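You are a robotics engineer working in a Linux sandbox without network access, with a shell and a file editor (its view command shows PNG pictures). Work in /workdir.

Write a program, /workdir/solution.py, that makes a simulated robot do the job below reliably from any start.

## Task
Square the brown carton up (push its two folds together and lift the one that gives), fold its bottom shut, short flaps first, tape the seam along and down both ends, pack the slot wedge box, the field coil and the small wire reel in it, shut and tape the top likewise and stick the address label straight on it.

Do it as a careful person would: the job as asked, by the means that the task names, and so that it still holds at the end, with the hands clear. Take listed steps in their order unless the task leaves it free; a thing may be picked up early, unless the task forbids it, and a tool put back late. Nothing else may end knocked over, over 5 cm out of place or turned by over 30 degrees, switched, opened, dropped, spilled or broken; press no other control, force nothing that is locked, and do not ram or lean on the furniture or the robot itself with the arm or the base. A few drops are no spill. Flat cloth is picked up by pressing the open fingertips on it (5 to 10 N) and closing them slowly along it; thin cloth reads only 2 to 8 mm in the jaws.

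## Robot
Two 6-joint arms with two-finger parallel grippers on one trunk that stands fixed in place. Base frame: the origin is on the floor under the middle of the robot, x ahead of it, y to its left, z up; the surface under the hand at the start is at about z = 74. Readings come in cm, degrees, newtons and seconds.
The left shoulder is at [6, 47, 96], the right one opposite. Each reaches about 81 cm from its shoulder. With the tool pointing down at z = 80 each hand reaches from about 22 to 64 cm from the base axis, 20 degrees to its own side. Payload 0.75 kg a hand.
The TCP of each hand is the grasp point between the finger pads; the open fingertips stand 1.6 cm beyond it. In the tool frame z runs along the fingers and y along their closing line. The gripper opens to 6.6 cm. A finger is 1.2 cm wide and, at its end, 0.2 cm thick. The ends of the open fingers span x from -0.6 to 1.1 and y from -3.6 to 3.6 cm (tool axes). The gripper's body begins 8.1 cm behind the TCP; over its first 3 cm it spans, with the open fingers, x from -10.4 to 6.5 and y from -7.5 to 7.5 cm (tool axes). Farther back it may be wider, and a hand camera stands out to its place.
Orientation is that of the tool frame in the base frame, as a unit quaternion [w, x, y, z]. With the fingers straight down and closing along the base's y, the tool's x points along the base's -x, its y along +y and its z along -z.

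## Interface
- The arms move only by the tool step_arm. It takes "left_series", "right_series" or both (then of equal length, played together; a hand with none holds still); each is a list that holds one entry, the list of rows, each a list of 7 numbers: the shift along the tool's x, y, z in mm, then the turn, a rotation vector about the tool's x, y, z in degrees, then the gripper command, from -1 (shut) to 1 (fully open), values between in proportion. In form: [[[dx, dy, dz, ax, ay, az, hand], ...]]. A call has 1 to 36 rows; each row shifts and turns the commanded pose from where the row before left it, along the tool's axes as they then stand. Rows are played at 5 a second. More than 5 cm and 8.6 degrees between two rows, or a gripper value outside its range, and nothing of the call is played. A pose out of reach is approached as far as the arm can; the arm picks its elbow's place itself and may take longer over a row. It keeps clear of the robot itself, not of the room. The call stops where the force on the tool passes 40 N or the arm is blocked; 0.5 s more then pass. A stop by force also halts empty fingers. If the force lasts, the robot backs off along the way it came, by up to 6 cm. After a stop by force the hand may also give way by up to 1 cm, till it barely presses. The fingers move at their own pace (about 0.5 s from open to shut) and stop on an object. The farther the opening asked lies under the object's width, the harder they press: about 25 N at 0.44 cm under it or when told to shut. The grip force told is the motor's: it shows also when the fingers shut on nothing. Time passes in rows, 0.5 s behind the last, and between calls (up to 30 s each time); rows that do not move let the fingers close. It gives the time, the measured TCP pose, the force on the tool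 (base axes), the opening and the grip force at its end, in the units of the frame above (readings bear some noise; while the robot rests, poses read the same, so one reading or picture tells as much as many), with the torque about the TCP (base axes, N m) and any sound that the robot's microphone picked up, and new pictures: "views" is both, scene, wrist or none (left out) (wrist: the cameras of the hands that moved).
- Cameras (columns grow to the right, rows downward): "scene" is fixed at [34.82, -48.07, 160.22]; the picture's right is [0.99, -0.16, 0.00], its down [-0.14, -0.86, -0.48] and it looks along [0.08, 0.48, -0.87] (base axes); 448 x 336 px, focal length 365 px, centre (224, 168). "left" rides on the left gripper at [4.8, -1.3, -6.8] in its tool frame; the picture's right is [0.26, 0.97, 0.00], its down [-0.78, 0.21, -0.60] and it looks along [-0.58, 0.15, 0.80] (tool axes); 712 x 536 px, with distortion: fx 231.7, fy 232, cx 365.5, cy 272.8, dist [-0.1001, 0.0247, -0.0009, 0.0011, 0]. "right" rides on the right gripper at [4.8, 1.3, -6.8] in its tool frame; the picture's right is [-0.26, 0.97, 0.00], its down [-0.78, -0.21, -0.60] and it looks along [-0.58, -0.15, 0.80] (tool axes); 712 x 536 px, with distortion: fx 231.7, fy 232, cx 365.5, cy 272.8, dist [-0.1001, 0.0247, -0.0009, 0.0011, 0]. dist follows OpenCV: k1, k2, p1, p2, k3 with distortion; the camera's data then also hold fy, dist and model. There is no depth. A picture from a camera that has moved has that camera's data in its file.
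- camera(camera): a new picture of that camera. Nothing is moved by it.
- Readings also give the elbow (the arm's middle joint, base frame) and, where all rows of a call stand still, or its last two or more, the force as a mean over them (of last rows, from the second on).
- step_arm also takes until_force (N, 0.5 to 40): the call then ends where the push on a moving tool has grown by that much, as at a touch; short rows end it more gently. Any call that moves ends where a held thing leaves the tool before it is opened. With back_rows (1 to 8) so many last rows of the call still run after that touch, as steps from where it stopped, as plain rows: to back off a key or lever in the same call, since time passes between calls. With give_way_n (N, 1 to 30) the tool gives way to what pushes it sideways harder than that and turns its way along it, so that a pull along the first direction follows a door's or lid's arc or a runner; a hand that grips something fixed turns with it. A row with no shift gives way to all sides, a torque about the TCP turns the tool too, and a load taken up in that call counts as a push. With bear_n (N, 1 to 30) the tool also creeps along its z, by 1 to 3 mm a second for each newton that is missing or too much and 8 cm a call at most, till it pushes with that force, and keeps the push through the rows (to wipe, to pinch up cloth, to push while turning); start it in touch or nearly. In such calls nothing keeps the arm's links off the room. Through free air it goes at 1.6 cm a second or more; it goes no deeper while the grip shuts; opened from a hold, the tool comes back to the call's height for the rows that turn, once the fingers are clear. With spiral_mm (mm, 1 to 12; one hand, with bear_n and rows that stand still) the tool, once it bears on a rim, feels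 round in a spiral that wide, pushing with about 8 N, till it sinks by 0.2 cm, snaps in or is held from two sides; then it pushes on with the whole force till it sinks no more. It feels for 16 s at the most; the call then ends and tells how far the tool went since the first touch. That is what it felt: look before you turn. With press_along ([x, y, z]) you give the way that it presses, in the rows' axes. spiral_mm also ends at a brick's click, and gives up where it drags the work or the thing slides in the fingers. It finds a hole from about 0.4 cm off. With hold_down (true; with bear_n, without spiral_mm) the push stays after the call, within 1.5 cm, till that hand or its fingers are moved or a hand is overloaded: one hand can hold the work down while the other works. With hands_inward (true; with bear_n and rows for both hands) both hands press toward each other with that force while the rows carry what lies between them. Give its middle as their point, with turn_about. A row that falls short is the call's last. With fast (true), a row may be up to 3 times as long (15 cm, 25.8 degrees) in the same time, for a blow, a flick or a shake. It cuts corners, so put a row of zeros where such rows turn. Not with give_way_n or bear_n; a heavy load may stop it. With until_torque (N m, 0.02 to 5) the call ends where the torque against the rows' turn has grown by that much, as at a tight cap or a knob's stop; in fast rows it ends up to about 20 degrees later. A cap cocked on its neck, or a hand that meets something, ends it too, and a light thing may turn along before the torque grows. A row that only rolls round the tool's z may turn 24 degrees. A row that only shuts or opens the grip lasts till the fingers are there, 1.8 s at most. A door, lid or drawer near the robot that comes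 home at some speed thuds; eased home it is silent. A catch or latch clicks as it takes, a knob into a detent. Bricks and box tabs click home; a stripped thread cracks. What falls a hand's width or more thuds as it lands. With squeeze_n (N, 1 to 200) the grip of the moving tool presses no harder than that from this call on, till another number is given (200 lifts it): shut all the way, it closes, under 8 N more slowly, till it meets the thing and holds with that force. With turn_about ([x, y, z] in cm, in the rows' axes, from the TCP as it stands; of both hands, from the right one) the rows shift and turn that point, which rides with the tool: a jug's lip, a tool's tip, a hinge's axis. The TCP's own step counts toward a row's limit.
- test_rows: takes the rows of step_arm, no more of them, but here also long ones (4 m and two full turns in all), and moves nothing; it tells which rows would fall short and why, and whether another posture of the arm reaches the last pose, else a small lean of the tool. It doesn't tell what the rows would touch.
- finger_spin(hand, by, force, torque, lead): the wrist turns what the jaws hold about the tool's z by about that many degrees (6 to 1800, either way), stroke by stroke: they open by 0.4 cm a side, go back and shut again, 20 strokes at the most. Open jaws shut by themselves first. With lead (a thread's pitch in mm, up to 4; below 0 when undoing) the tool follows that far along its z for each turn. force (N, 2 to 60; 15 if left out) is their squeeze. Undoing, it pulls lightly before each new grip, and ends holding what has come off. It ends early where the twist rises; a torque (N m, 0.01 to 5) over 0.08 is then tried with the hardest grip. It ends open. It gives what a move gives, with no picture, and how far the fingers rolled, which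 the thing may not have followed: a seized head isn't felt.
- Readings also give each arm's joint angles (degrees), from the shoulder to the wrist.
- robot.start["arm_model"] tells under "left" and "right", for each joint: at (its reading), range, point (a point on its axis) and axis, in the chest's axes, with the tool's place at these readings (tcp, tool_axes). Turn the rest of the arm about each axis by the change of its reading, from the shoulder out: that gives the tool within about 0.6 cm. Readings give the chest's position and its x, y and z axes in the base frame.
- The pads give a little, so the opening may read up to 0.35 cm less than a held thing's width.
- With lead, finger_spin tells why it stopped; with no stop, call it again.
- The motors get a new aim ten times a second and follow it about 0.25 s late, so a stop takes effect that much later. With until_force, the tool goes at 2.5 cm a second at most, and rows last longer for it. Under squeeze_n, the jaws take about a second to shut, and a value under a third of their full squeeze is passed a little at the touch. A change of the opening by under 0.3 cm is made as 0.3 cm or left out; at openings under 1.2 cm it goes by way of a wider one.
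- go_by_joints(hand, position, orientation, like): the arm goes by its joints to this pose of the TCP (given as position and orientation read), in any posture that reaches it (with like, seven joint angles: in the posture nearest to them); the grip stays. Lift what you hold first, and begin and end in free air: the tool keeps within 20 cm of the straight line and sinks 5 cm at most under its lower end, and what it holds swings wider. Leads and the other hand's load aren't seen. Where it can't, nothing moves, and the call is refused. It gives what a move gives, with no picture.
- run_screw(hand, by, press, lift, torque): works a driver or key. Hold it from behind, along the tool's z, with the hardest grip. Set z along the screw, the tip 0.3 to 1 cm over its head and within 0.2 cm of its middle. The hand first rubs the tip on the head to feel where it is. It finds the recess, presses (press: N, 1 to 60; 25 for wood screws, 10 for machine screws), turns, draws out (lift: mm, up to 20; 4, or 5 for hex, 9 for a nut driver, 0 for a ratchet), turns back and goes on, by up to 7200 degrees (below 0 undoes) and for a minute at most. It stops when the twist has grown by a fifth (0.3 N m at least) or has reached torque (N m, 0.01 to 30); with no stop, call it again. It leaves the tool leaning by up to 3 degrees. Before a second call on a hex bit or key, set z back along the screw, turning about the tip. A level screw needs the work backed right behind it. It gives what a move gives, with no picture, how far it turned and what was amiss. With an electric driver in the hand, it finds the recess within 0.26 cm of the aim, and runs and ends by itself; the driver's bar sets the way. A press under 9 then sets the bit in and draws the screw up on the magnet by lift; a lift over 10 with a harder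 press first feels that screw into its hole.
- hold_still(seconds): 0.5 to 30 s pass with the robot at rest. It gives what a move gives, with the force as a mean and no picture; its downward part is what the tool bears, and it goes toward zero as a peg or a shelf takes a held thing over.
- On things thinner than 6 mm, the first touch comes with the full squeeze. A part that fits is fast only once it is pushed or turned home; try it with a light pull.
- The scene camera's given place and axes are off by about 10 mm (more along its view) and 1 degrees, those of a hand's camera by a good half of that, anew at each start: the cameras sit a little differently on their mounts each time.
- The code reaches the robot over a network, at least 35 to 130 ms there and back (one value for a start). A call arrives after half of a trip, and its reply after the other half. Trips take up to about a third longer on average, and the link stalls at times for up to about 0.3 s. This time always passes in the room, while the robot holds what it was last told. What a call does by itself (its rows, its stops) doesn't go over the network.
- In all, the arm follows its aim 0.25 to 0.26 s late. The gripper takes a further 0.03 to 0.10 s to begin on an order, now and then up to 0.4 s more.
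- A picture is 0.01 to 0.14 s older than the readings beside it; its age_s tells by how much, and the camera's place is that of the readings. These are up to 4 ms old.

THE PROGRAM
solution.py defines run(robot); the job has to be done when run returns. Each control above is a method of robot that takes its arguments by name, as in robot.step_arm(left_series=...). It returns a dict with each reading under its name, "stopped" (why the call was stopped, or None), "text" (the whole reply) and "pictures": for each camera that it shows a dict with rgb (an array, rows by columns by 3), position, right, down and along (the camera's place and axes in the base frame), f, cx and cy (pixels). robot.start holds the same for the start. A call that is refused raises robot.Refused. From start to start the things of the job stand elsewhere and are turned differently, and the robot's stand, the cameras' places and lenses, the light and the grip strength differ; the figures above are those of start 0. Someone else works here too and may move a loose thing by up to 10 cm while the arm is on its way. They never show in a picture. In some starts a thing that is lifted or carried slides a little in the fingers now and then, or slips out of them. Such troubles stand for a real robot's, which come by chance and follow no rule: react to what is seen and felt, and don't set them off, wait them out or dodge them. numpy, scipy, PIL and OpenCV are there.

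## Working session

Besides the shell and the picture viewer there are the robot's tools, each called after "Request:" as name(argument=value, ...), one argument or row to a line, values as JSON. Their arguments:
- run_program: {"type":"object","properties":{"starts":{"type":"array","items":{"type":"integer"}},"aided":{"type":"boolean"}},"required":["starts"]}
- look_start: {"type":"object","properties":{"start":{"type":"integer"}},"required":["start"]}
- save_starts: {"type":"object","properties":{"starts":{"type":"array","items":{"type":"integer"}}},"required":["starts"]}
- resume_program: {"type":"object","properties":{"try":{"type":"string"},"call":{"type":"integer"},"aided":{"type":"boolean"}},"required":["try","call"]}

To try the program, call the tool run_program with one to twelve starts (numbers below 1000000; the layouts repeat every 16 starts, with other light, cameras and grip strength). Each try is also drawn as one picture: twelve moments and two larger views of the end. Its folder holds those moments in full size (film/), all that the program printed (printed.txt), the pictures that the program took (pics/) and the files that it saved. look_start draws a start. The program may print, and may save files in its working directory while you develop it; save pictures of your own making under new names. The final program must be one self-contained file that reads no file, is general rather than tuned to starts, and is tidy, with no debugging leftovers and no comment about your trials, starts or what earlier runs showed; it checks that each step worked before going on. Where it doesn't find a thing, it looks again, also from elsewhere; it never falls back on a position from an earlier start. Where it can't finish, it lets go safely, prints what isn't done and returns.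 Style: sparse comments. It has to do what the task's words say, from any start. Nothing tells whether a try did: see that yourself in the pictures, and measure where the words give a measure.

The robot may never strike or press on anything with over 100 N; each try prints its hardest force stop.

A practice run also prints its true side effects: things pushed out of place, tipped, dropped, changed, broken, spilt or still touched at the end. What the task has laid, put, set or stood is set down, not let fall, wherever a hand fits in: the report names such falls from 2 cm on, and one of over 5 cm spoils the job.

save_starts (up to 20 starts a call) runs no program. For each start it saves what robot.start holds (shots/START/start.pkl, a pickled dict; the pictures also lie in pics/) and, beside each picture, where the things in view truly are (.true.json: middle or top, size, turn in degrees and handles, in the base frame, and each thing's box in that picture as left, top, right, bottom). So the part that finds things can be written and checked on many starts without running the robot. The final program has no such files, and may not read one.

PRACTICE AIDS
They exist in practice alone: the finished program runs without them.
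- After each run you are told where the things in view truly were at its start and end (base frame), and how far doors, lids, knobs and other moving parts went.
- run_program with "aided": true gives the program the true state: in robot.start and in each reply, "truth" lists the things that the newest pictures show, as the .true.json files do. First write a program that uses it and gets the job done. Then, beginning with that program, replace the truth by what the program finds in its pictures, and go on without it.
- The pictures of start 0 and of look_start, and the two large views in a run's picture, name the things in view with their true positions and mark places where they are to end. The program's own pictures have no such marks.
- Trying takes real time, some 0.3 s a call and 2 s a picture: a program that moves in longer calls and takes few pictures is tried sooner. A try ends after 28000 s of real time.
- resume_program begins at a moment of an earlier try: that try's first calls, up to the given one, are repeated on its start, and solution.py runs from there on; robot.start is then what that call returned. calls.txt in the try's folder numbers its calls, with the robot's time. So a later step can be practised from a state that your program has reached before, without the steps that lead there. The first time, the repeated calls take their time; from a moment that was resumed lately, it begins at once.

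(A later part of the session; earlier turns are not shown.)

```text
truly, at the start (base frame, cm): brown carton middle [42.0, 6.8, 74.2], turned -101.0 degrees; slot wedge box middle [40.4, 31.4, 76.1], turned -91.0 degrees; brown carton inside top [37.7, 7.6, 81.8], turned -101.0 degrees; field coil middle [49.5, 36.1, 76.2], turned -91.0 degrees; small wire reel middle [49.4, 26.3, 76.5], turned -91.0 degrees; address label middle [36.4, -35.7, 81.5], turned -56.0 degrees; packing board middle [45.2, 31.3, 74.3], turned -91.0 degrees; brown carton back bottom flap middle [30.5, -6.3, 75.1], turned to 0.0 degrees (shut 90.0, open 0.0); brown carton back wall middle [39.2, -7.9, 75.1], turned to 178.0 degrees (shut 90.0, open 0.0); brown carton left bottom flap middle [34.3, 11.3, 74.8], turned to 0.0 degrees (shut 90.0, open 0.0); brown carton front bottom flap middle [33.3, 8.4, 74.2], turned to 0.0 degrees (shut 90.0, open 0.0); brown carton left wall middle [42.6, 9.7, 74.8], turned to 2.0 degrees (shut 90.0, open 0.0); brown carton back top flap middle [48.0, -9.6, 75.1], turned to 0.0 degrees (shut 90.0, open 0.0); brown carton left top flap middle [50.9, 8.2, 74.8], turned to 0.0 degrees (shut 90.0, open 0.0); brown carton front top flap middle [50.8, 5.1, 74.2], turned to 0.0 degrees (shut 90.0, open 0.0); label feeder middle [39.1, -33.8, 77.7], turned -56.0 degrees
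truly, at the end (base frame, cm): brown carton middle [31.7, -11.8, 86.6], turned -31.0 degrees; slot wedge box middle [40.5, 31.4, 76.1], turned -91.0 degrees; brown carton inside top [35.6, -5.2, 91.1], turned -31.0 degrees; field coil middle [49.5, 36.1, 76.2], turned -91.0 degrees; small wire reel middle [49.4, 26.3, 76.5], turned -91.0 degrees; address label middle [36.4, -35.7, 81.5], turned -56.0 degrees; blue tape gun middle [59.5, -39.7, 81.4], turned 97.0 degrees; brown carton left wall middle [26.7, 0.2, 86.6], turned to 88.0 degrees (shut 90.0, open 0.0); brown carton left bottom flap middle [29.9, -1.9, 91.2], turned to 91.3 degrees (shut 90.0, open 0.0); brown carton back wall middle [40.0, 1.2, 86.6], turned to 92.0 degrees (shut 90.0, open 0.0); brown carton back bottom flap middle [38.0, -2.1, 91.7], turned to 90.3 degrees (shut 90.0, open 0.0); brown carton front bottom flap middle [33.7, -8.5, 91.7], turned to 90.3 degrees (shut 90.0, open 0.0); label feeder middle [39.1, -33.8, 77.7], turned -56.0 degrees; brown carton right bottom flap middle [41.8, -8.7, 91.3], turned to 90.5 degrees (shut 90.0, open 0.0); brown carton front top flap middle [31.7, -11.7, 77.8], turned to 1.1 degrees (shut 90.0, open 0.0); blue work t-shirt middle [91.8, -39.1, 78.6], its own corners (two of the hem, then the upper outer ends) [[101.7, -43.4, 74.2], [98.5, -41.6, 74.1], [101.5, -35.2, 77.0], [101.5, -36.6, 74.4]], the middle of its top edge [86.0, -36.9, 81.8], 12% lying open
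truly, parts that move: brown carton back bottom flap turns from 90 (shut) to 0 (open) degrees: 0 at the start, -1.5 to 90.3 on the way, 90.3 at the end; brown carton back wall turns from 90 (shut) to 0 (open) degrees: 178 at the start, 45 to 178 on the way, 92 at the end; brown carton left bottom flap turns from 90 (shut) to 0 (open) degrees: 0 at the start, -3.5 to 163.7 on the way, 91.3 at the end; brown carton front bottom flap turns from 90 (shut) to 0 (open) degrees: 0 at the start, -1.5 to 90.4 on the way, 90.3 at the end; brown carton left wall turns from 90 (shut) to 0 (open) degrees: 2 at the start, 2 to 135 on the way, 88 at the end; brown carton back top flap turns from 90 (shut) to 0 (open) degrees: 0 at the start, 0 to 3.9 on the way, 0.5 at the end; brown carton left top flap turns from 90 (shut) to 0 (open) degrees: 0 at the start, 0 to 0 on the way, 0 at the end; brown carton front top flap turns from 90 (shut) to 0 (open) degrees: 0 at the start, -2.3 to 2.5 on the way, 1.1 at the end

start 35: the program ran to its end; ended at 552 s after 386 calls; force stops 0; side effects: none; picture: runs/081_start35/film.png
truly, at the start (base frame, cm): slot wedge box middle [43.7, 32.4, 76.1], turned -95.0 degrees; brown carton inside top [42.0, 7.0, 81.8], turned -94.0 degrees; field coil middle [53.1, 36.3, 76.2], turned -95.0 degrees; small wire reel middle [52.2, 26.6, 76.5], turned -95.0 degrees; address label middle [33.7, -32.3, 81.5], turned -100.0 degrees; brown carton back bottom flap middle [36.6, -7.6, 75.1], turned to 0.0 degrees (shut 90.0, open 0.0); brown carton back wall middle [45.5, -8.2, 75.1], turned to 178.0 degrees (shut 90.0, open 0.0); brown carton front bottom flap middle [37.6, 7.3, 74.2], turned to 0.0 degrees (shut 90.0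, open 0.0); brown carton left bottom flap middle [38.2, 10.3, 74.8], turned to 0.0 degrees (shut 90.0, open 0.0); brown carton back top flap middle [54.3, -8.8, 75.1], turned to 0.0 degrees (shut 90.0, open 0.0); brown carton left wall middle [46.7, 9.7, 74.8], turned to 2.0 degrees (shut 90.0, open 0.0); label feeder middle [37.0, -32.9, 77.7], turned -100.0 degrees; packing board middle [48.5, 31.9, 74.3], turned -95.0 degrees; brown carton front top flap middle [55.4, 6.1, 74.2], turned to 0.0 degrees (shut 90.0, open 0.0); brown carton left top flap middle [55.2, 9.1, 74.8], turned to 0.0 degrees (shut 90.0, open 0.0); blue tape gun middle [56.0, -41.0, 76.9], turned 80.0 degrees
truly, at the end (base frame, cm): brown carton middle [40.1, 0.7, 79.2], turned -34.0 degrees; address label middle [33.8, -8.1, 84.5], turned -115.0 degrees; label feeder middle [37.1, -32.9, 77.7], turned -100.0 degrees; brown carton back top flap middle [34.1, -9.1, 84.3], turned to 90.3 degrees (shut 90.0, open 0.0); brown carton right top flap middle [41.6, -9.7, 83.9], turned to 90.2 degrees (shut 90.0, open 0.0); brown carton back wall middle [31.9, -12.3, 79.2], turned to 92.3 degrees (shut 90.0, open 0.0); brown carton right wall middle [44.8, -11.8, 79.2], turned to 87.7 degrees (shut 90.0, open 0.0); packing board middle [48.5, 31.9, 74.3], turned -95.0 degrees; brown carton front top flap middle [37.9, -2.4, 84.3], turned to 90.3 degrees (shut 90.0, open 0.0); brown carton left top flap middle [30.4, -1.8, 83.9], turned to 90.1 degrees (shut 90.0, open 0.0); blue tape gun middle [56.8, -40.7, 76.9], turned 80.0 degrees; brown carton left wall middle [27.1, 0.2, 79.2], turned to 87.7 degrees (shut 90.0, open 0.0)
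truly, parts that move: brown carton back bottom flap turns from 90 (shut) to 0 (open) degrees: 0 at the start, -1.5 to 90.4 on the way, 90 at the end; brown carton back wall turns from 90 (shut) to 0 (open) degrees: 178 at the start, 45 to 178 on the way, 92.3 at the end; brown carton front bottom flap turns from 90 (shut) to 0 (open) degrees: 0 at the start, -1.5 to 90.4 on the way, 90.1 at the end; brown carton left bottom flap turns from 90 (shut) to 0 (open) degrees: 0 at the start, -1.4 to 168.2 on the way, 89.7 at the end; brown carton back top flap turns from 90 (shut) to 0 (open) degrees: 0 at the start, -38.2 to 90.4 on the way, 90.3 at the end; brown carton left wall turns from 90 (shut) to 0 (open) degrees: 2 at the start, 2 to 135 on the way, 87.7 at the end; brown carton front top flap turns from 90 (shut) to 0 (open) degrees: 0 at the start, -33.9 to 90.3 on the way, 90.3 at the end; brown carton left top flap turns from 90 (shut) to 0 (open) degrees: 0 at the start, 0 to 172 on the way, 90.1 at the end

start 36: the program ran to its end; ended at 203 s after 141 calls; force stops 0; side effects: pk gun is still touched; picture: runs/081_start36/film.png
truly, at the start (base frame, cm): brown carton middle [42.6, 7.3, 74.2], turned -97.0 degrees; slot wedge box middle [43.0, 30.0, 76.1], turned -88.0 degrees; brown carton inside top [38.2, 7.9, 81.8], turned -97.0 degrees; field coil middle [51.9, 35.1, 76.2], turned -88.0 degrees; small wire reel middle [52.1, 25.3, 76.5], turned -88.0 degrees; address label middle [33.4, -30.9, 81.5], turned -100.0 degrees; packing board middle [47.8, 30.2, 74.3], turned -88.0 degrees; brown carton back bottom flap middle [32.0, -6.5, 75.1], turned to 0.0 degrees (shut 90.0, open 0.0); brown carton left wall middle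 [43.0, 10.3, 74.8], turned to 2.0 degrees (shut 90.0, open 0.0); brown carton left bottom flap middle [34.6, 11.3, 74.8], turned to 0.0 degrees (shut 90.0, open 0.0); brown carton back wall middle [40.8, -7.6, 75.1], turned to 178.0 degrees (shut 90.0, open 0.0); brown carton left top flap middle [51.4, 9.3, 74.8], turned to 0.0 degrees (shut 90.0, open 0.0); brown carton front bottom flap middle [33.8, 8.4, 74.2], turned to 0.0 degrees (shut 90.0, open 0.0); brown carton front top flap middle [51.4, 6.3, 74.2], turned to 0.0 degrees (shut 90.0, open 0.0); brown carton back top flap middle [49.6, -8.6, 75.1], turned to 0.0 degrees (shut 90.0, open 0.0); label feeder middle [36.6, -31.5, 77.7], turned -100.0 degrees
truly, at the end (base frame, cm): brown carton middle [31.5, -11.8, 86.6], turned -31.0 degrees; slot wedge box middle [43.0, 30.0, 76.1], turned -88.0 degrees; brown carton inside top [35.4, -5.2, 91.1], turned -31.0 degrees; field coil middle [51.9, 35.1, 76.2], turned -88.0 degrees; small wire reel middle [52.1, 25.3, 76.5], turned -88.0 degrees; address label middle [33.4, -30.9, 81.5], turned -100.0 degrees; blue tape gun middle [57.3, -40.1, 80.5], turned 107.0 degrees; brown carton left wall middle [26.5, 0.2, 86.6], turned to 87.6 degrees (shut 90.0, open 0.0); brown carton left bottom flap middle [29.7, -1.9, 91.1], turned to 92.8 degrees (shut 90.0, open 0.0); brown carton left top flap middle [26.6, 0.1, 78.2], turned to 1.2 degrees (shut 90.0, open 0.0); brown carton back wall middle [39.9, 1.1, 86.6], turned to 92.4 degrees (shut 90.0, open 0.0); brown carton back bottom flap middle [37.9, -2.2, 91.7], turned to 90.3 degrees (shut 90.0, open 0.0); brown carton front bottom flap middle [33.4, -8.5, 91.7], turned to 90.4 degrees (shut 90.0, open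 0.0); brown carton back top flap middle [39.8, 1.0, 77.8], turned to 1.3 degrees (shut 90.0, open 0.0); brown carton right bottom flap middle [41.6, -8.7, 91.2], turned to 91.5 degrees (shut 90.0, open 0.0); label feeder middle [36.6, -31.5, 77.7], turned -100.0 degrees
truly, parts that move: brown carton back bottom flap turns from 90 (shut) to 0 (open) degrees: 0 at the start, -0.8 to 90.4 on the way, 90.3 at the end; brown carton left wall turns from 90 (shut) to 0 (open) degrees: 2 at the start, 2 to 135 on the way, 87.6 at the end; brown carton left bottom flap turns from 90 (shut) to 0 (open) degrees: 0 at the start, -1.3 to 169.7 on the way, 92.8 at the end; brown carton back wall turns from 90 (shut) to 0 (open) degrees: 178 at the start, 45 to 178 on the way, 92.4 at the end; brown carton left top flap turns from 90 (shut) to 0 (open) degrees: 0 at the start, 0 to 2.1 on the way, 1.2 at the end; brown carton front bottom flap turns from 90 (shut) to 0 (open) degrees: 0 at the start, -0.6 to 90.4 on the way, 90.4 at the end; brown carton front top flap turns from 90 (shut) to 0 (open) degrees: 0 at the start, -3 to 1.5 on the way, 1.5 at the end; brown carton back top flap turns from 90 (shut) to 0 (open) degrees: 0 at the start, -0.9 to 5.5 on the way, 1.3 at the end

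start 37: the program ran to its end; ended at 583 s after 389 calls; force stops 0; side effects: pk gun is still touched; picture: runs/081_start37/film.png
truly, at the start (base frame, cm): brown carton middle [41.8, 6.2, 74.2], turned -79.0 degrees; slot wedge box middle [42.3, 30.9, 76.1], turned -99.0 degrees; brown carton inside top [37.5, 5.4, 81.8], turned -79.0 degrees; field coil middle [52.0, 34.2, 76.2], turned -99.0 degrees; small wire reel middle [50.4, 24.5, 76.5], turned -99.0 degrees; address label middle [36.5, -31.8, 81.5], turned -102.0 degrees; packing board middle [47.0, 30.1, 74.3], turned -99.0 degrees; brown carton back bottom flap middle [36.0, -10.2, 75.1], turned to 0.0 degrees (shut 90.0, open 0.0); brown carton left wall middle [41.3, 9.2, 74.8], turned to 2.0 degrees (shut 90.0, open 0.0); brown carton left top flap middle [49.6, 10.8, 74.8], turned to 0.0 degrees (shut 90.0, open 0.0); brown carton front bottom flap middle [33.1, 4.5, 74.2], turned to 0.0 degrees (shut 90.0, open 0.0); brown carton left bottom flap middle [32.9, 7.5, 74.8], turned to 0.0 degrees (shut 90.0, open 0.0); brown carton back wall middle [44.7, -8.5, 75.1], turned to 178.0 degrees (shut 90.0, open 0.0); brown carton front top flap middle [50.6, 7.9, 74.2], turned to 0.0 degrees (shut 90.0, open 0.0); brown carton right wall middle [45.3, -11.5, 74.4], turned to 2.0 degrees (shut 90.0, open 0.0); brown carton back top flap middle [53.4, -6.8, 75.1], turned to 0.0 degrees (shut 90.0, open 0.0)
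truly, at the end (base frame, cm): brown carton middle [39.5, 0.2, 79.2], turned -32.0 degrees; address label middle [36.5, -31.8, 81.5], turned -102.0 degrees; blue tape gun middle [63.0, -38.8, 91.5], turned 98.0 degrees; brown carton left wall middle [26.6, -0.8, 79.2], turned to 87.7 degrees (shut 90.0, open 0.0); brown carton left top flap middle [29.9, -2.7, 83.9], turned to 90.2 degrees (shut 90.0, open 0.0); brown carton front top flap middle [37.4, -3.0, 84.3], turned to 90.3 degrees (shut 90.0, open 0.0); brown carton back top flap middle [33.8, -9.8, 84.3], turned to 90.2 degrees (shut 90.0, open 0.0); brown carton back bottom flap middle [33.8, -9.8, 74.2], turned to 90.0 degrees (shut 90.0, open 0.0); brown carton back wall middle [31.8, -13.1, 79.2], turned to 92.3 degrees (shut 90.0, open 0.0); brown carton right top flap middle [41.4, -10.2, 83.9], turned to 90.0 degrees (shut 90.0, open 0.0); packing board middle [47.0, 30.1, 74.3], turned -99.0 degrees; blue work t-shirt middle [91.9, -39.1, 78.6], its own corners (two of the hem, then the upper outer ends) [[101.7, -43.4, 74.2], [98.5, -41.6, 74.1], [101.6, -35.1, 77.0], [101.5, -36.6, 74.4]], the middle of its top edge [86.0, -36.9, 81.8], 12% lying open; brown carton right wall middle [44.7, -12.1, 79.2], turned to 87.7 degrees (shut 90.0, open 0.0); label feeder middle [39.7, -32.5, 77.7], turned -102.0 degrees
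truly, parts that move: brown carton back bottom flap turns from 90 (shut) to 0 (open) degrees: 0 at the start, -1.5 to 90.3 on the way, 90 at the end; brown carton left wall turns from 90 (shut) to 0 (open) degrees: 2 at the start, 2 to 135 on the way, 87.7 at the end; brown carton left top flap turns from 90 (shut) to 0 (open) degrees: 0 at the start, 0 to 168.8 on the way, 90.2 at the end; brown carton front bottom flap turns from 90 (shut) to 0 (open) degrees: 0 at the start, -1.5 to 90.3 on the way, 90.1 at the end; brown carton left bottom flap turns from 90 (shut) to 0 (open) degrees: 0 at the start, -1.2 to 169.3 on the way, 89.8 at the end; brown carton back wall turns from 90 (shut) to 0 (open) degrees: 178 at the start, 45 to 178 on the way, 92.3 at the end; brown carton front top flap turns from 90 (shut) to 0 (open) degrees: 0 at the start, -39.2 to 90.3 on the way, 90.3 at the end; brown carton right wall turns from 90 (shut) to 0 (open) degrees: 2 at the start, 2 to 135 on the way, 87.7 at the end

start 38: the program ran to its end; ended at 401 s after 298 calls; force stops 0; side effects: none; picture: runs/081_start38/film.png
truly, at the start (base frame, cm): brown carton middle [41.5, 6.7, 74.2], turned -86.0 degrees; slot wedge box middle [41.9, 33.3, 76.1], turned -100.0 degrees; brown carton inside top [37.0, 6.4, 81.8], turned -86.0 degrees; field coil middle [51.5, 36.6, 76.2], turned -100.0 degrees; small wire reel middle [49.9, 26.9, 76.5], turned -100.0 degrees; address label middle [34.7, -29.9, 81.5], turned -114.0 degrees; brown carton back bottom flap middle [33.6, -8.9, 75.1], turned to 0.0 degrees (shut 90.0, open 0.0); brown carton back wall middle [42.4, -8.3, 75.1], turned to 178.0 degrees (shut 90.0, open 0.0); packing board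 middle [46.6, 32.5, 74.3], turned -100.0 degrees; brown carton front bottom flap middle [32.6, 6.1, 74.2], turned to 0.0 degrees (shut 90.0, open 0.0); brown carton back top flap middle [51.3, -7.7, 75.1], turned to 0.0 degrees (shut 90.0, open 0.0); brown carton left bottom flap middle [32.8, 9.1, 74.8], turned to 0.0 degrees (shut 90.0, open 0.0); brown carton left wall middle [41.3, 9.7, 74.8], turned to 2.0 degrees (shut 90.0, open 0.0); label feeder middle [37.7, -31.3, 77.7], turned -114.0 degrees; brown carton front top flap middle [50.3, 7.3, 74.2], turned to 0.0 degrees (shut 90.0, open 0.0); brown carton left top flap middle [49.8, 10.2, 74.8], turned to 0.0 degrees (shut 90.0, open 0.0)
truly, at the end (base frame, cm): brown carton middle [39.3, 1.5, 79.2], turned -32.0 degrees; slot wedge box middle [31.8, -5.4, 76.2], turned -121.0 degrees; field coil middle [35.7, -9.9, 76.3], turned -121.0 degrees; small wire reel middle [49.9, 26.9, 76.5], turned -100.0 degrees; address label middle [34.7, -29.9, 81.5], turned -114.0 degrees; packing board middle [46.6, 32.5, 74.3], turned -100.0 degrees; brown carton right top flap middle [44.3, -10.8, 87.7], turned to 0.7 degrees (shut 90.0, open 0.0); label feeder middle [37.7, -31.3, 77.7], turned -114.0 degrees; brown carton back top flap middle [30.8, -12.6, 88.0], turned to -16.2 degrees (shut 90.0, open 0.0); blue tape gun middle [57.2, -38.2, 76.9], turned 88.0 degrees; brown carton right wall middle [44.3, -10.8, 79.2], turned to 88.2 degrees (shut 90.0, open 0.0); brown carton back wall middle [31.4, -11.7, 79.2], turned to 91.8 degrees (shut 90.0, open 0.0); brown carton front top flap middle [39.9, 2.5, 87.9], turned to -17.6 degrees (shut 90.0, open 0.0); brown carton right bottom flap middle [41.1, -8.9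, 74.6], turned to 90.1 degrees (shut 90.0, open 0.0); brown carton back bottom flap middle [33.4, -8.5, 74.2], turned to 90.3 degrees (shut 90.0, open 0.0); brown carton left top flap middle [26.3, 0.6, 87.7], turned to 0.4 degrees (shut 90.0, open 0.0)
truly, parts that move: brown carton back bottom flap turns from 90 (shut) to 0 (open) degrees: 0 at the start, -1.5 to 90.6 on the way, 90.3 at the end; brown carton back wall turns from 90 (shut) to 0 (open) degrees: 178 at the start, 45 to 178 on the way, 91.8 at the end; brown carton front bottom flap turns from 90 (shut) to 0 (open) degrees: 0 at the start, -1.5 to 90.7 on the way, 90.4 at the end; brown carton back top flap turns from 90 (shut) to 0 (open) degrees: 0 at the start, -38.7 to 7 on the way, -16.2 at the end; brown carton left bottom flap turns from 90 (shut) to 0 (open) degrees: 0 at the start, -0.9 to 168.8 on the way, 90.1 at the end; brown carton left wall turns from 90 (shut) to 0 (open) degrees: 2 at the start, 2 to 135 on the way, 88.2 at the end; brown carton front top flap turns from 90 (shut) to 0 (open) degrees: 0 at the start, -41.5 to 1.1 on the way, -17.6 at the end; brown carton left top flap turns from 90 (shut) to 0 (open) degrees: 0 at the start, 0 to 0.7 on the way, 0.4 at the end

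start 39: the program ran to its end; ended at 393 s after 285 calls; force stops 0; side effects: none; picture: runs/081_start39/film.png
truly, at the start (base frame, cm): brown carton middle [43.3, 7.6, 74.2], turned -73.0 degrees; slot wedge box middle [41.4, 30.9, 76.1], turned -90.0 degrees; brown carton inside top [39.1, 6.3, 81.8], turned -73.0 degrees; field coil middle [50.4, 35.8, 76.2], turned -90.0 degrees; small wire reel middle [50.4, 26.0, 76.5], turned -90.0 degrees; address label middle [36.4, -30.2, 81.5], turned -77.0 degrees; packing board middle [46.2, 31.0, 74.3], turned -90.0 degrees; brown carton left top flap middle [50.6, 13.0, 74.8], turned to 0.0 degrees (shut 90.0, open 0.0); brown carton back bottom flap middle [39.3, -9.3, 75.1], turned to 0.0 degrees (shut 90.0, open 0.0); brown carton left wall middle [42.5, 10.5, 74.8], turned to 2.0 degrees (shut 90.0, open 0.0); brown carton front top flap middle [51.8, 10.2, 74.2], turned to 0.0 degrees (shut 90.0, open 0.0); brown carton front bottom flap middle [34.9, 5.0, 74.2], turned to 0.0 degrees (shut 90.0, open 0.0); brown carton left bottom flap middle [34.3, 8.0, 74.8], turned to 0.0 degrees (shut 90.0, open 0.0); brown carton back wall middle [47.8, -6.7, 75.1], turned to 178.0 degrees (shut 90.0, open 0.0); label feeder middle [39.6, -29.5, 77.7], turned -77.0 degrees; brown carton back top flap middle [56.3, -4.1, 75.1], turned to 0.0 degrees (shut 90.0, open 0.0)
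truly, at the end (base frame, cm): brown carton middle [39.0, 1.7, 79.2], turned -32.0 degrees; slot wedge box middle [30.9, -5.3, 76.2], turned -125.0 degrees; field coil middle [35.4, -9.6, 76.3], turned -119.0 degrees; small wire reel middle [38.3, -2.7, 76.5], turned -32.0 degrees; address label middle [36.4, -30.2, 81.5], turned -77.0 degrees; packing board middle [46.2, 31.0, 74.3], turned -90.0 degrees; brown carton right top flap middle [44.3, -10.6, 87.7], turned to -1.0 degrees (shut 90.0, open 0.0); label feeder middle [39.6, -29.5, 77.7], turned -77.0 degrees; brown carton back top flap middle [30.8, -12.4, 88.0], turned to -15.5 degrees (shut 90.0, open 0.0); blue tape gun middle [56.1, -39.6, 76.9], turned 86.0 degrees; brown carton right wall middle [44.2, -10.6, 79.2], turned to 88.1 degrees (shut 90.0, open 0.0); brown carton front top flap middle [39.7, 2.7, 87.9], turned to -18.0 degrees (shut 90.0, open 0.0); brown carton back wall middle [31.3, -11.6, 79.2], turned to 91.9 degrees (shut 90.0, open 0.0); brown carton right bottom flap middle [40.9, -8.6, 74.6], turned to 90.0 degrees (shut 90.0, open 0.0); brown carton left top flap middle [26.2, 0.7, 87.7], turned to 1.3 degrees (shut 90.0, open 0.0); brown carton front bottom flap middle [37.0, -1.5, 74.2], turned to 90.3 degrees (shut 90.0, open 0.0)
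truly, parts that move: brown carton left top flap turns from 90 (shut) to 0 (open) degrees: 0 at the start, 0 to 1.7 on the way, 1.3 at the end; brown carton back bottom flap turns from 90 (shut) to 0 (open) degrees: 0 at the start, -1.5 to 90.5 on the way, 90.2 at the end; brown carton left wall turns from 90 (shut) to 0 (open) degrees: 2 at the start, 2 to 135 on the way, 88.1 at the end; brown carton front top flap turns from 90 (shut) to 0 (open) degrees: 0 at the start, -41.9 to 2.3 on the way, -18 at the end; brown carton front bottom flap turns from 90 (shut) to 0 (open) degrees: 0 at the start, -1.5 to 90.7 on the way, 90.3 at the end; brown carton left bottom flap turns from 90 (shut) to 0 (open) degrees: 0 at the start, -1.8 to 168 on the way, 90 at the end; brown carton back wall turns from 90 (shut) to 0 (open) degrees: 178 at the start, 45 to 178 on the way, 91.9 at the end; brown carton back top flap turns from 90 (shut) to 0 (open) degrees: 0 at the start, -37.4 to 6.8 on the way, -15.5 at the end
```

```bash
cd /workdir; for s in 28 29 30 31 32 33 34 35 36 37 38 39; do echo "$s: $(grep -E '^>>|~ start|FAILED' runs/081_start$s/log.txt | sed -E 's/^>> //; s/^ +~ start.*/S/' | tr '\n' ' ' | sed 's/survey make_room square_up stand_up set_in_place fold//' | cut -c1-260)"; done; grep -h "~ signs" runs/081_start{28,29,30,31,35,37}/log.txt | cut -c1-120
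```

```text
28:  tape S turn_over stand_up2 pack2 fold2 tape2 S S label2 
29:  tape S turn_over stand_up2 pack2 fold2 tape2 S S label2 
30:  tape S turn_over stand_up2 pack2 fold2 tape2 S S S FAILED tape the right hand cannot reach [ 61. -45.  77.]  
31:  tape S turn_over stand_up2 pack2 fold2 tape2 S S S label2 
32:  tape FAILED tape a thing did not stay in its place  
33:  tape S turn_over stand_up2 pack2 FAILED pack a thing did not stay in its place  
34:  tape S FAILED tape the right hand cannot reach [ 63. -47.  78.]  
35:  tape S turn_over stand_up2 pack2 fold2 tape2 S label2 FAILED label the label is not straight  
36:  tape S FAILED tape the right hand cannot reach [ 60. -45.  79.]  
37:  tape S turn_over stand_up2 pack2 fold2 tape2 S S FAILED tape the right hand cannot reach [ 65. -45.  82.]  
38:  tape S turn_over stand_up2 pack2 FAILED pack a thing did not stay in its place  
39:  tape S turn_over stand_up2 pack2 FAILED pack the small wire reel was not found  
   ~ signs [0.63, 0.67, 0.68, 0.69, 0.6, 0.44, 0.31, 0.34, 0.37, 0.39, 0.43, 0.35, 0.43, 0.85, 0.86] #159 lebf=93.4 | ca
   ~ signs [0.64, 0.66, 0.65, 0.66, 0.58, 0.37, 0.3, 0.32, 0.34, 0.37, 0.4, 0.54, 0.55, 0.0, 0.75] #349 batf=90.3 frtf=9
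   ~ signs [0.59, 0.64, 0.68, 0.67, 0.6, 0.38, 0.31, 0.32, 0.33, 0.36, 0.4, 0.52, 0.53, 0.87, 0.78] #407 batf=90.3 frtf=
   ~ signs [0.7, 0.7, 0.7, 0.68, 0.61, 0.4, 0.33, 0.35, 0.37, 0.4, 0.44, 0.37, 0.36, 0.85, 0.86] #149  | carton [31.4 -1
   ~ signs [0.21, 0.69, 0.7, 0.69, 0.61, 0.4, 0.34, 0.35, 0.37, 0.38, 0.43, 0.0, 0.03, 0.88, 0.76] #334 batf=90.3 frtf=9
   ~ signs [0.67, 0.69, 0.69, 0.68, 0.63, 0.42, 0.34, 0.34, 0.36, 0.37, 0.4, 0.45, 0.49, 0.88, 0.78] #391 batf=90.3 frtf
   ~ signs [0.69, 0.66, 0.64, 0.63, 0.61, 0.6, 0.58, 0.59, 0.58, 0.59, 0.59, 0.44, 0.43, 0.94, 0.9] #151  | carton [32.0
   ~ signs [0.66, 0.65, 0.65, 0.65, 0.6, 0.58, 0.58, 0.57, 0.57, 0.57, 0.6, 0.44, 0.54, 0.0, 0.01] #343 batf=90.2 frtf=9
   ~ signs [0.64, 0.63, 0.64, 0.62, 0.59, 0.6, 0.58, 0.58, 0.58, 0.56, 0.59, 0.49, 0.56, 0.01, 0.0] #400 batf=90.2 frtf=
   ~ signs [0.71, 0.7, 0.69, 0.66, 0.61, 0.6, 0.59, 0.57, 0.56, 0.54, 0.52, 0.37, 0.35, 0.86, 0.86] #150 lebf=94.3 | car
   ~ signs [0.67, 0.7, 0.71, 0.7, 0.61, 0.59, 0.58, 0.56, 0.54, 0.51, 0.49, 0.47, 0.52, 0.87, 0.75] #338 batf=90.1 frtf=
   ~ signs [0.67, 0.68, 0.68, 0.69, 0.6, 0.59, 0.58, 0.56, 0.54, 0.51, 0.5, 0.44, 0.52, 0.86, 0.76] #396 batf=90.2 frtf=
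   ~ signs [0.68, 0.68, 0.68, 0.68, 0.61, 0.59, 0.58, 0.57, 0.55, 0.51, 0.49, 0.45, 0.49, 0.87, 0.76] #453 batf=90.2 frt
   ~ signs [0.62, 0.72, 0.72, 0.67, 0.58, 0.49, 0.45, 0.4, 0.34, 0.38, 0.41, 0.38, 0.39, 0.83, 0.85] #154  | carton [31.
   ~ signs [0.66, 0.67, 0.66, 0.65, 0.59, 0.46, 0.42, 0.38, 0.32, 0.33, 0.37, 0.5, 0.54, 0.88, 0.77] #342 batf=90.2 frtf
   ~ signs [0.58, 0.64, 0.67, 0.65, 0.59, 0.37, 0.23, 0.25, 0.29, 0.34, 0.38, 0.36, 0.34, 0.82, 0.85] #151  | carton [32
   ~ signs [0.23, 0.64, 0.65, 0.6, 0.53, 0.32, 0.27, 0.28, 0.3, 0.32, 0.35, 0.0, 0.0, 0.9, 0.82] #339 batf=90.1 frtf=90.
```

```bash
cd /workdir; for s in 32 33 38 39; do echo "== $s"; tail -n 11 runs/081_start$s/log.txt | cut -c1-190; done; for s in 30 34 36 37; do echo "== $s"; grep -E "FIT box.*\[-?0\.[0-9] -?0" runs/081_start$s/log.txt | cut -c1-120;  tail -n 4 runs/081_start$s/log.txt | cut -c1-150; done
```

```text
== 32
#110 mv t=153.5 | R[55.2 -41.6 87.1] F[-14 3 1] w5.0
   FIT lying_gun [111, 112] [54.4 -35.6 86.9] grade 0.56 [[202, 434], [240, 362]] surprise 9 TRUE blue tape [54.5 -35.5] 87
#113 mv t=155.1 | R[55.3 -41.7 96.0] F[0 0 -6] w5.0
#114 mv t=160.4 | R[44.6 -38.7 96.7] F[10 2 1] w5.0
   FIT lying_gun [115, 116] [54.3 -35.6 86.6] grade 0.70 [[202, 436], [386, 400]] surprise 11 TRUE blue tape [54.5 -35.5] 87
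#117 mv t=167.0 | R[55.3 -41.5 87.1] F[-15 2 0] w5.0
   FIT lying_gun [118, 119] [54.4 -35.6 86.9] grade 0.56 [[202, 430], [238, 358]] surprise 9 TRUE blue tape [54.5 -35.5] 87
#120 mv t=168.5 | R[55.4 -41.7 95.8] F[-0 1 -6] w5.0
#121 mv t=173.9 | R[44.7 -38.7 97.0] F[12 2 1] w5.0
   FIT lying_gun [122, 123] [54.3 -35.6 86.7] grade 0.71 [[204, 434], [390, 398]] surprise 11 TRUE blue tape [54.5 -35.5] 87
FAILED tape a thing did not stay in its place 
== 33
   FIT box [271, 272] [52.9 27.4 -81.6] grade 0.55 [[5, 50], [50, 50]] surprise 0 TRUE small wir [52.8 27.8] -88
#273 mv t=375.6 | L[48.4 37.6 96.8] F[-11 0 -2] w6.6
   FIT box [274, 275] [53.0 27.6 -82.6] grade 0.89 [[39, 50], [50, 50]] surprise 0 TRUE small wir [52.8 27.8] -88
#276 mv t=378.9 | L[52.8 28.4 88.5] F[-14 2 -0] w6.6
   FIT box [277, 278] [53.0 27.5 -76.5] grade 0.52 [[3, 50], [49, 50]] surprise 0 TRUE small wir [52.8 27.8] -88
#279 mv t=380.3 | L[52.9 28.1 97.1] F[1 1 -6] w6.6
#280 mv t=383.2 | L[43.7 33.4 96.9] F[11 -3 1] w6.6
   FIT box [281, 282] [52.9 27.5 -85.3] grade 0.52 [[3, 50], [49, 50]] surprise 0 TRUE small wir [52.8 27.8] -88
#283 mv t=386.7 | L[48.4 37.6 96.6] F[-11 -1 -2] w6.6
   FIT box [284, 285] [53.0 27.6 -96.2] grade 0.87 [[37, 50], [50, 50]] surprise 0 TRUE small wir [52.8 27.8] -88
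FAILED pack a thing did not stay in its place 
== 38
   FIT box [284, 285] [49.7 26.8 -82.3] grade 0.49 [[0, 50], [49, 50]] surprise 0 TRUE small wir [49.9 26.9] -100
#286 mv t=389.5 | L[45.6 36.7 96.5] F[-9 0 -2] w6.6
   FIT box [287, 288] [49.9 26.8 -95.2] grade 0.94 [[46, 50], [48, 50]] surprise 0 TRUE small wir [49.9 26.9] -100
#289 mv t=392.9 | L[49.8 27.2 88.2] F[-11 3 0] w6.6
   FIT box [290, 291] [49.9 26.8 -105.5] grade 0.53 [[3, 50], [50, 50]] surprise 0 TRUE small wir [49.9 26.9] -100
#292 mv t=394.3 | L[49.9 27.1 96.7] F[2 0 -5] w6.6
#293 mv t=397.2 | L[40.8 32.0 97.2] F[10 -3 1] w6.6
   FIT box [294, 295] [49.7 26.8 -97.7] grade 0.50 [[0, 50], [50, 50]] surprise 0 TRUE small wir [49.9 26.9] -100
#296 mv t=400.7 | L[45.6 36.6 96.6] F[-10 -2 -1] w6.6
   FIT box [297, 298] [49.8 26.8 -97.8] grade 0.95 [[45, 50], [50, 50]] surprise 0 TRUE small wir [49.9 26.9] -100
FAILED pack a thing did not stay in its place 
== 39
#273 mv t=381.8 | L[36.2 0.9 97.8] F[13 -19 3] w6.6
   FIT box [274] [38.7 -2.8 216.4] grade 0.44 [[22, 50]] surprise 0 TRUE small wir [38.3 -2.7] -32
   ~ packed #275 batf=-15.5 frtf=-18 | carton [39.0 1.7 79.2] yaw -32 tilt 90 lag [0.0 0.0 0.0] [-0.2 -0.1 -0.0] GOODS slot  [3.4 2.5 2.1]/0 field [-2.7 3.8 2.2]/9 small [-1.5 -3.6 2.4]/5
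#276 mv t=384.9 | L[50.9 26.8 88.2] F[3 -1 4] w6.6
   FIT box [277, 278] [57.5 39.3 -108.0] grade 0.54 [[25, 46], [0, 0]] surprise 0 TRUE packing b [46.2 31.0] -90
#279 mv t=386.4 | L[50.9 26.8 96.5] F[1 -0 -6] w6.6
#280 mv t=389.5 | L[41.4 31.8 96.8] F[10 -4 -0] w6.6
   FIT box [281, 282] [36.9 35.3 -68.0] grade 0.00 [[0, 43], [0, 0]] surprise 0 TRUE packing b [46.2 31.0] -90
#283 mv t=392.9 | L[46.3 36.0 96.2] F[-10 -0 -2] w6.6
   FIT box [284, 285] [39.9 36.8 -68.0] grade 0.00 [[0, 45], [0, 0]] surprise 0 TRUE packing b [46.2 31.0] -90
FAILED pack the small wire reel was not found 
== 30
   FIT box [107, 108, 109] [0.7 0.1 0.1 -0.1 -17.7 -1.8] grade 0.54 [[54, 161], [116, 261], [196, 254]] surprise 9 
   FIT box [299, 300, 301] [0.4 0.1 0.2 0.5 -19.7 -1.1] grade 0.45 [[96, 332], [107, 262], [181, 256]] surprise 5 
   FIT box [356, 357, 358] [0.4 0.1 0.1 -0.3 -17.2 -2.1] grade 0.46 [[92, 338], [111, 267], [206, 278]] surprise 11 
   FIT box [424, 425, 426] [0.3 0.1 0.2 0.6 -18.4 -1.1] grade 0.48 [[90, 330], [107, 257], [211, 264]] surprise 6 
#457 mv t=686.6 | L[24.2 12.8 83.4] F[3 -2 -12] w6.6
#458 mv t=692.0 | R[60.6 -44.8 92.9] F[-22 5 -4] w2.2
#459 mv t=693.6 | R[60.7 -44.7 81.8] F[-12 2 1] w2.2
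FAILED tape the right hand cannot reach [ 61. -45.  77.] 
== 34
   FIT box [112, 113, 114] [0.1 0.0 0.1 0.6 -18.8 -0.4] grade 0.55 [[158, 347], [98, 257], [253, 326]] surprise 9 
#145 mv t=197.1 | L[24.8 12.6 91.0] F[6 -3 -9] w6.5
#146 mv t=202.4 | R[62.2 -46.8 94.2] F[-20 6 -4] w2.2
#147 mv t=204.2 | R[62.4 -46.6 82.9] F[-7 2 0] w2.2
FAILED tape the right hand cannot reach [ 63. -47.  78.] 
== 36
   FIT box [107, 108, 109] [0.5 0.0 0.2 0.5 -20.4 -0.9] grade 0.51 [[58, 157], [98, 258], [217, 310]] surprise 7 
#139 mv t=195.5 | L[27.0 13.8 91.8] F[7 -4 -8] w6.6
#140 mv t=200.9 | R[60.1 -45.1 91.5] F[-23 7 -4] w2.2
#141 mv t=202.5 | R[60.0 -45.1 80.6] F[-22 6 2] w2.2
FAILED tape the right hand cannot reach [ 60. -45.  79.] 
== 37
   FIT box [107, 108, 109] [0.6 -0.2 0.8 -0.3 -14.4 -0.5] grade 0.64 [[74, 86], [128, 313], [221, 261]] surprise 40 
   FIT box [295, 296, 297] [0.2 -0.1 0.2 0.6 -19.7 -0.2] grade 0.59 [[20, 20], [84, 247], [254, 336]] surprise 8 
   FIT box [355, 356, 357] [0.0 -0.1 0.6 0.6 -22.3 -0.4] grade 0.58 [[20, 22], [97, 241], [235, 348]] surprise 6 
#387 mv t=574.2 | L[42.4 2.1 90.8] F[2 -0 -7] w6.6
#388 mv t=577.3 | L[28.1 13.4 84.8] F[5 -2 -10] w6.6
#389 mv t=582.8 | R[65.2 -44.7 93.3] F[-25 6 -4] w2.2
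FAILED tape the right hand cannot reach [ 65. -45.  82.] 
```

```bash
cd /workdir; cat > tp.sh <<'EOF'
#!/bin/bash
# tp.sh RUN START [stage] : compact taping log
awk '/^>> '${3:-tape2}'$/,/checkpoint '${3:-tape2}' /' /workdir/runs/$1_start$2/log.txt | grep -E "heard|~ (start|wall|landed|bear|beyond|down|cut|signs)|stopped" | sed -E 's/^#([0-9]+) .*heard: (.*)/ {\2}/; s/^#([0-9]+) .*stopped(.{0,50}).*/ {STOP\2}/; s/^ +~ signs.*/\n/; s/^ +~ (\w+) #.*true (\[[^]]*\]) tq (.*)/ \1\2\3/' | tr -d '\n' | sed 's/ start/\n start/g; s/rip, /r/g; s/rip/r/g'; echo
EOF
chmod +x tp.sh; for s in 28 29 30 31 35 37; do echo "== $s"; ./tp.sh 081 $s tape | tail -n +2; ./tp.sh 081 $s | tail -n +2; done
```

```text
== 28
 start[-18.0 -6.7 5.3]-0.3 {r} wall[-12.2 -0.5 -4.2]0.8 {r} {r} landed[-7.3 -0.0 1.1]-0.3 {r} bear[-4.5 -0.1 1.1]-0.2 {rrr} bear[3.2 -0.1 1.1]0.8 {r} bear[5.6 -0.6 1.1]1.2 {r} beyond[15.1 0.0 -1.8]-0.6 {r} down[11.9 -0.8 -4.5]-1.0 {snap} cut[12.9 -1.0 -4.3]-0.9
 start[-17.8 -7.1 5.1]-0.1 {r} wall[-12.1 -0.4 -5.0]0.7 {r} {r} landed[-7.6 -0.2 1.1]-0.2 {r} bear[-4.6 -0.4 1.2]-0.2 {rrr} bear[4.0 -0.4 1.3]0.6 {r} bear[6.4 -0.2 1.3]0.7 {r} beyond[12.6 -0.3 0.5]-0.5 down[11.4 -0.6 0.5]0.3 {snap} cut[11.9 -0.6 -1.9]-0.5 {rsnap}
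 start[-17.8 -7.1 5.2]-0.1 {rsnap, r} wall[-12.1 0.0 -5.4]1.0 {snap, r} {r} landed[-7.0 -0.1 1.2]-0.4 {r} bear[-4.0 -0.2 1.2]-0.1 {rrr} bear[4.4 -0.2 1.2]0.6 {r} bear[6.9 -0.4 1.2]0.8 {r} beyond[12.8 -1.0 0.5]-0.6 down[11.4 -1.2 0.5]0.4 {rsnap} cut[12.0 -1.1 -1.9]-0.3 {rsnap}
== 29
 start[-18.0 -6.0 5.0]-0.2 wall[-12.2 -0.6 -4.9]1.0 {r} {r} landed[-7.4 -0.3 1.0]-0.3 {r} bear[-4.4 -0.2 1.1]-0.2 {rrrr} bear[3.2 -0.2 1.2]0.5 {r} bear[5.8 -0.4 1.2]0.8 {r} beyond[15.3 -0.2 -2.4]-0.6 {r} down[12.1 -0.5 -5.5]-1.0 {snap} cut[13.3 -0.6 -4.8]-0.8
 start[-17.9 -5.9 4.8]-0.1 {r} wall[-12.0 -0.3 -5.5]0.7 {snap, r} landed[-7.4 -0.2 1.1]-0.2 {r} bear[-4.5 0.3 1.2]-0.2 {rr} bear[3.3 0.0 1.3]0.5 {r} bear[6.1 -0.2 1.3]0.8 {r} beyond[14.4 -0.2 -1.6]-0.6 {r} down[12.3 -0.1 -4.4]-1.1 {snap, rsnap} cut[13.7 0.0 -4.6]-0.8
 start[-17.5 -6.4 5.0]-0.1 wall[-12.2 -0.2 -5.4]1.0 {rsnap, r} {r} {r} landed[-7.1 -0.4 1.1]-0.4 {r} bear[-3.9 -0.2 1.2]-0.2 {rrrr} bear[3.7 -0.3 1.2]0.5 {r} bear[6.3 -0.3 1.3]0.8 {r} beyond[13.8 -1.1 -0.4]-0.7 {r} down[12.1 -1.7 -3.8]-1.3 {rsnap} cut[12.9 -2.1 -4.3]-1.0
== 30
 start[-18.2 -6.1 4.3]-0.2 {r} wall[-12.2 -0.5 -4.6]1.0 {r} {r} landed[-7.4 0.2 1.0]-0.4 {r} bear[-4.3 0.0 1.2]-0.3 {rrr} bear[4.0 0.3 1.1]0.6 {r} bear[6.4 -0.2 1.1]0.7 {r} beyond[12.7 -0.0 -0.3]-0.6 {r} down[11.9 -0.6 -5.0]-1.2 {snap} cut[12.8 -1.0 -4.5]-0.9
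 start[-17.8 -7.1 4.9]-0.1 {rsnap, r} wall[-12.1 0.1 -5.2]0.9 {snap, r} {r} landed[-7.4 0.2 1.2]-0.4 {r} bear[-4.5 0.2 1.2]-0.2 {rrr} bear[4.6 0.3 1.3]0.4 {r} bear[7.1 0.1 1.3]0.5 {r} beyond[12.6 -0.1 0.6]-0.7 down[11.4 -0.4 0.5]0.4 {snap} cut[12.4 -0.4 -2.2]-0.5
 start[-17.9 -6.1 4.8]-0.4 {r} wall[-12.2 -0.0 -5.4]1.2 {snap, r} {r} landed[-6.9 -0.1 1.2]-0.4 {r} bear[-4.1 -0.1 1.2]-0.3 {rrr} bear[4.9 0.2 1.3]0.4 {r} bear[7.3 -0.1 1.2]0.6 {r} beyond[12.9 0.1 0.6]-0.6 down[11.4 -0.3 0.5]0.3 {snap} cut[12.4 -0.0 -2.3]-0.4 {STOP in row 7 (right hand): the held thing left the to}
 start[-17.8 -6.8 5.3]-0.1 {r} wall[-12.1 -0.0 -5.1]1.0 {r} {r} landed[-7.2 -0.3 1.2]-0.2 {r} bear[-4.2 -0.1 1.2]-0.2 {rrr} bear[4.6 -0.2 1.2]0.4 {r} bear[6.9 -0.2 1.2]0.6 {r} beyond[12.8 -0.4 0.4]-0.6 down[11.4 -0.7 0.5]0.3 {rsnap} cut[12.1 -0.9 -1.9]-0.4 {rsnap}
== 31
 start[-18.3 -1.5 4.4]-0.3 {r} wall[-12.2 -0.6 -4.8]1.0 {r} {r} {r} landed[-7.7 -0.6 1.0]-0.2 {r} bear[-4.9 -0.5 1.0]-0.2 {rrr} bear[4.1 -0.4 1.2]0.5 {r} bear[6.8 -0.4 1.1]0.7 {r} beyond[13.4 -0.4 -0.6]-0.6 {r} down[11.9 -0.2 -5.3]-1.2 {snap} cut[13.0 -0.5 -4.6]-0.9
 start[-17.7 -1.3 4.0]-0.2 {rsnap, r} wall[-12.1 -0.2 -5.4]0.8 {snap, r} {r} {r} landed[-7.4 -0.4 1.1]-0.2 {r} bear[-4.4 -0.2 1.2]-0.3 {rrr} bear[5.4 0.2 1.2]0.1 {r} bear[8.1 -0.1 1.2]0.3 {r} beyond[13.7 -0.1 -0.2]-0.6 {rsnap, r} down[12.1 -0.3 -5.4]-1.2 {snap} cut[13.2 -0.5 -4.6]-0.8
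 start[-17.7 -1.3 4.1]-0.1 {rsnap, r} wall[-12.2 -0.6 -5.2]1.1 {snap, r} {r} landed[-7.2 -0.7 1.1]-0.3 {r} bear[-4.4 -0.7 1.2]-0.2 {rrrr} bear[5.5 -0.1 1.3]0.1 {r} bear[8.3 -0.3 1.2]0.4 {r} beyond[13.8 -0.2 -0.2]-0.6 {rsnap, r} down[12.0 -0.4 -5.1]-1.1 {snap} cut[13.5 -0.5 -4.5]-0.8
 start[-17.7 -1.4 4.8]-0.1 {r} wall[-12.3 -0.3 -5.2]0.8 {snap, rsnap, r} {r} landed[-7.0 -0.6 1.1]-0.1 {r} bear[-4.2 -0.3 1.2]-0.2 {rrrr} bear[5.6 0.1 1.2]0.0 {r} bear[8.2 -0.2 1.3]0.5 {r} beyond[13.8 -0.4 -0.3]-0.6 {r} down[12.1 -0.7 -5.0]-1.1 {snap, rsnap} cut[13.2 -0.7 -4.3]-0.9
== 35
 start[-17.9 -2.1 4.9]-0.2 {r} wall[-12.2 -0.9 -4.3]0.6 {r} {r} landed[-7.2 -0.4 1.0]-0.2 {r} bear[-4.2 -0.6 1.2]-0.2 {rrr} bear[4.0 -0.6 1.1]0.7 {r} bear[6.4 -0.6 1.1]0.9 {r} beyond[13.7 -0.4 -1.0]-0.6 {r} down[12.1 -0.2 -5.1]-1.1 {snap} cut[13.0 -0.4 -4.3]-0.9
 start[-17.5 -6.7 4.8]-0.1 {r} wall[-12.1 0.1 -5.0]1.1 {r} {r} landed[-7.6 0.1 1.2]-0.2 {r} bear[-4.7 0.3 1.1]-0.2 {rrr} bear[4.8 0.2 1.2]0.5 {r} bear[6.9 0.1 1.3]0.7 {r} beyond[12.5 -0.0 0.5]-0.6 down[11.6 -0.3 0.4]0.4 {rsnap} cut[12.8 -0.6 -2.5]-0.6
== 37
 start[-18.2 -5.8 4.5]-0.2 {r} wall[-12.2 -0.3 -4.3]1.0 {r} {r} landed[-7.4 0.0 1.1]-0.2 {r} bear[-4.5 0.1 1.1]-0.1 {rrr} bear[3.1 0.0 1.1]0.7 {r} bear[5.6 0.2 1.1]1.0 {r} beyond[15.6 0.6 -2.4]-0.6 {r} down[11.9 -0.7 -5.0]-1.2 {snap} cut[13.0 -1.1 -4.3]-0.8
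 start[-18.0 -7.5 5.3]-0.1 {r} wall[-12.1 0.1 -5.7]0.9 {snap, r} landed[-7.6 -0.2 1.2]-0.2 {r} bear[-4.7 -0.1 1.2]-0.2 {rrr} bear[4.0 -0.1 1.3]0.5 {r} bear[6.4 -0.2 1.2]0.6 {r} beyond[12.2 -0.5 -0.2]-0.6 {rr} down[12.0 -1.4 -4.5]-1.4 {snap, rsnap} cut[13.1 -1.8 -4.4]-1.0 {STOP in row 5 (right hand): the held thing left the to}
 start[-18.2 -8.8 5.4]-0.1 {r} wall[-12.2 -0.3 -5.5]1.0 {snap, r} {r} {r} landed[-7.3 -0.9 1.2]-0.2 {r} bear[-4.2 -0.7 1.1]-0.3 {rrr} bear[4.3 -0.9 1.2]0.5 {r} bear[6.9 -0.9 1.2]0.6 {r} beyond[12.8 -1.3 0.3]-0.6 {r} down[12.0 -2.0 -4.1]-1.3 {snap} cut[13.0 -2.1 -4.3]-0.9
```

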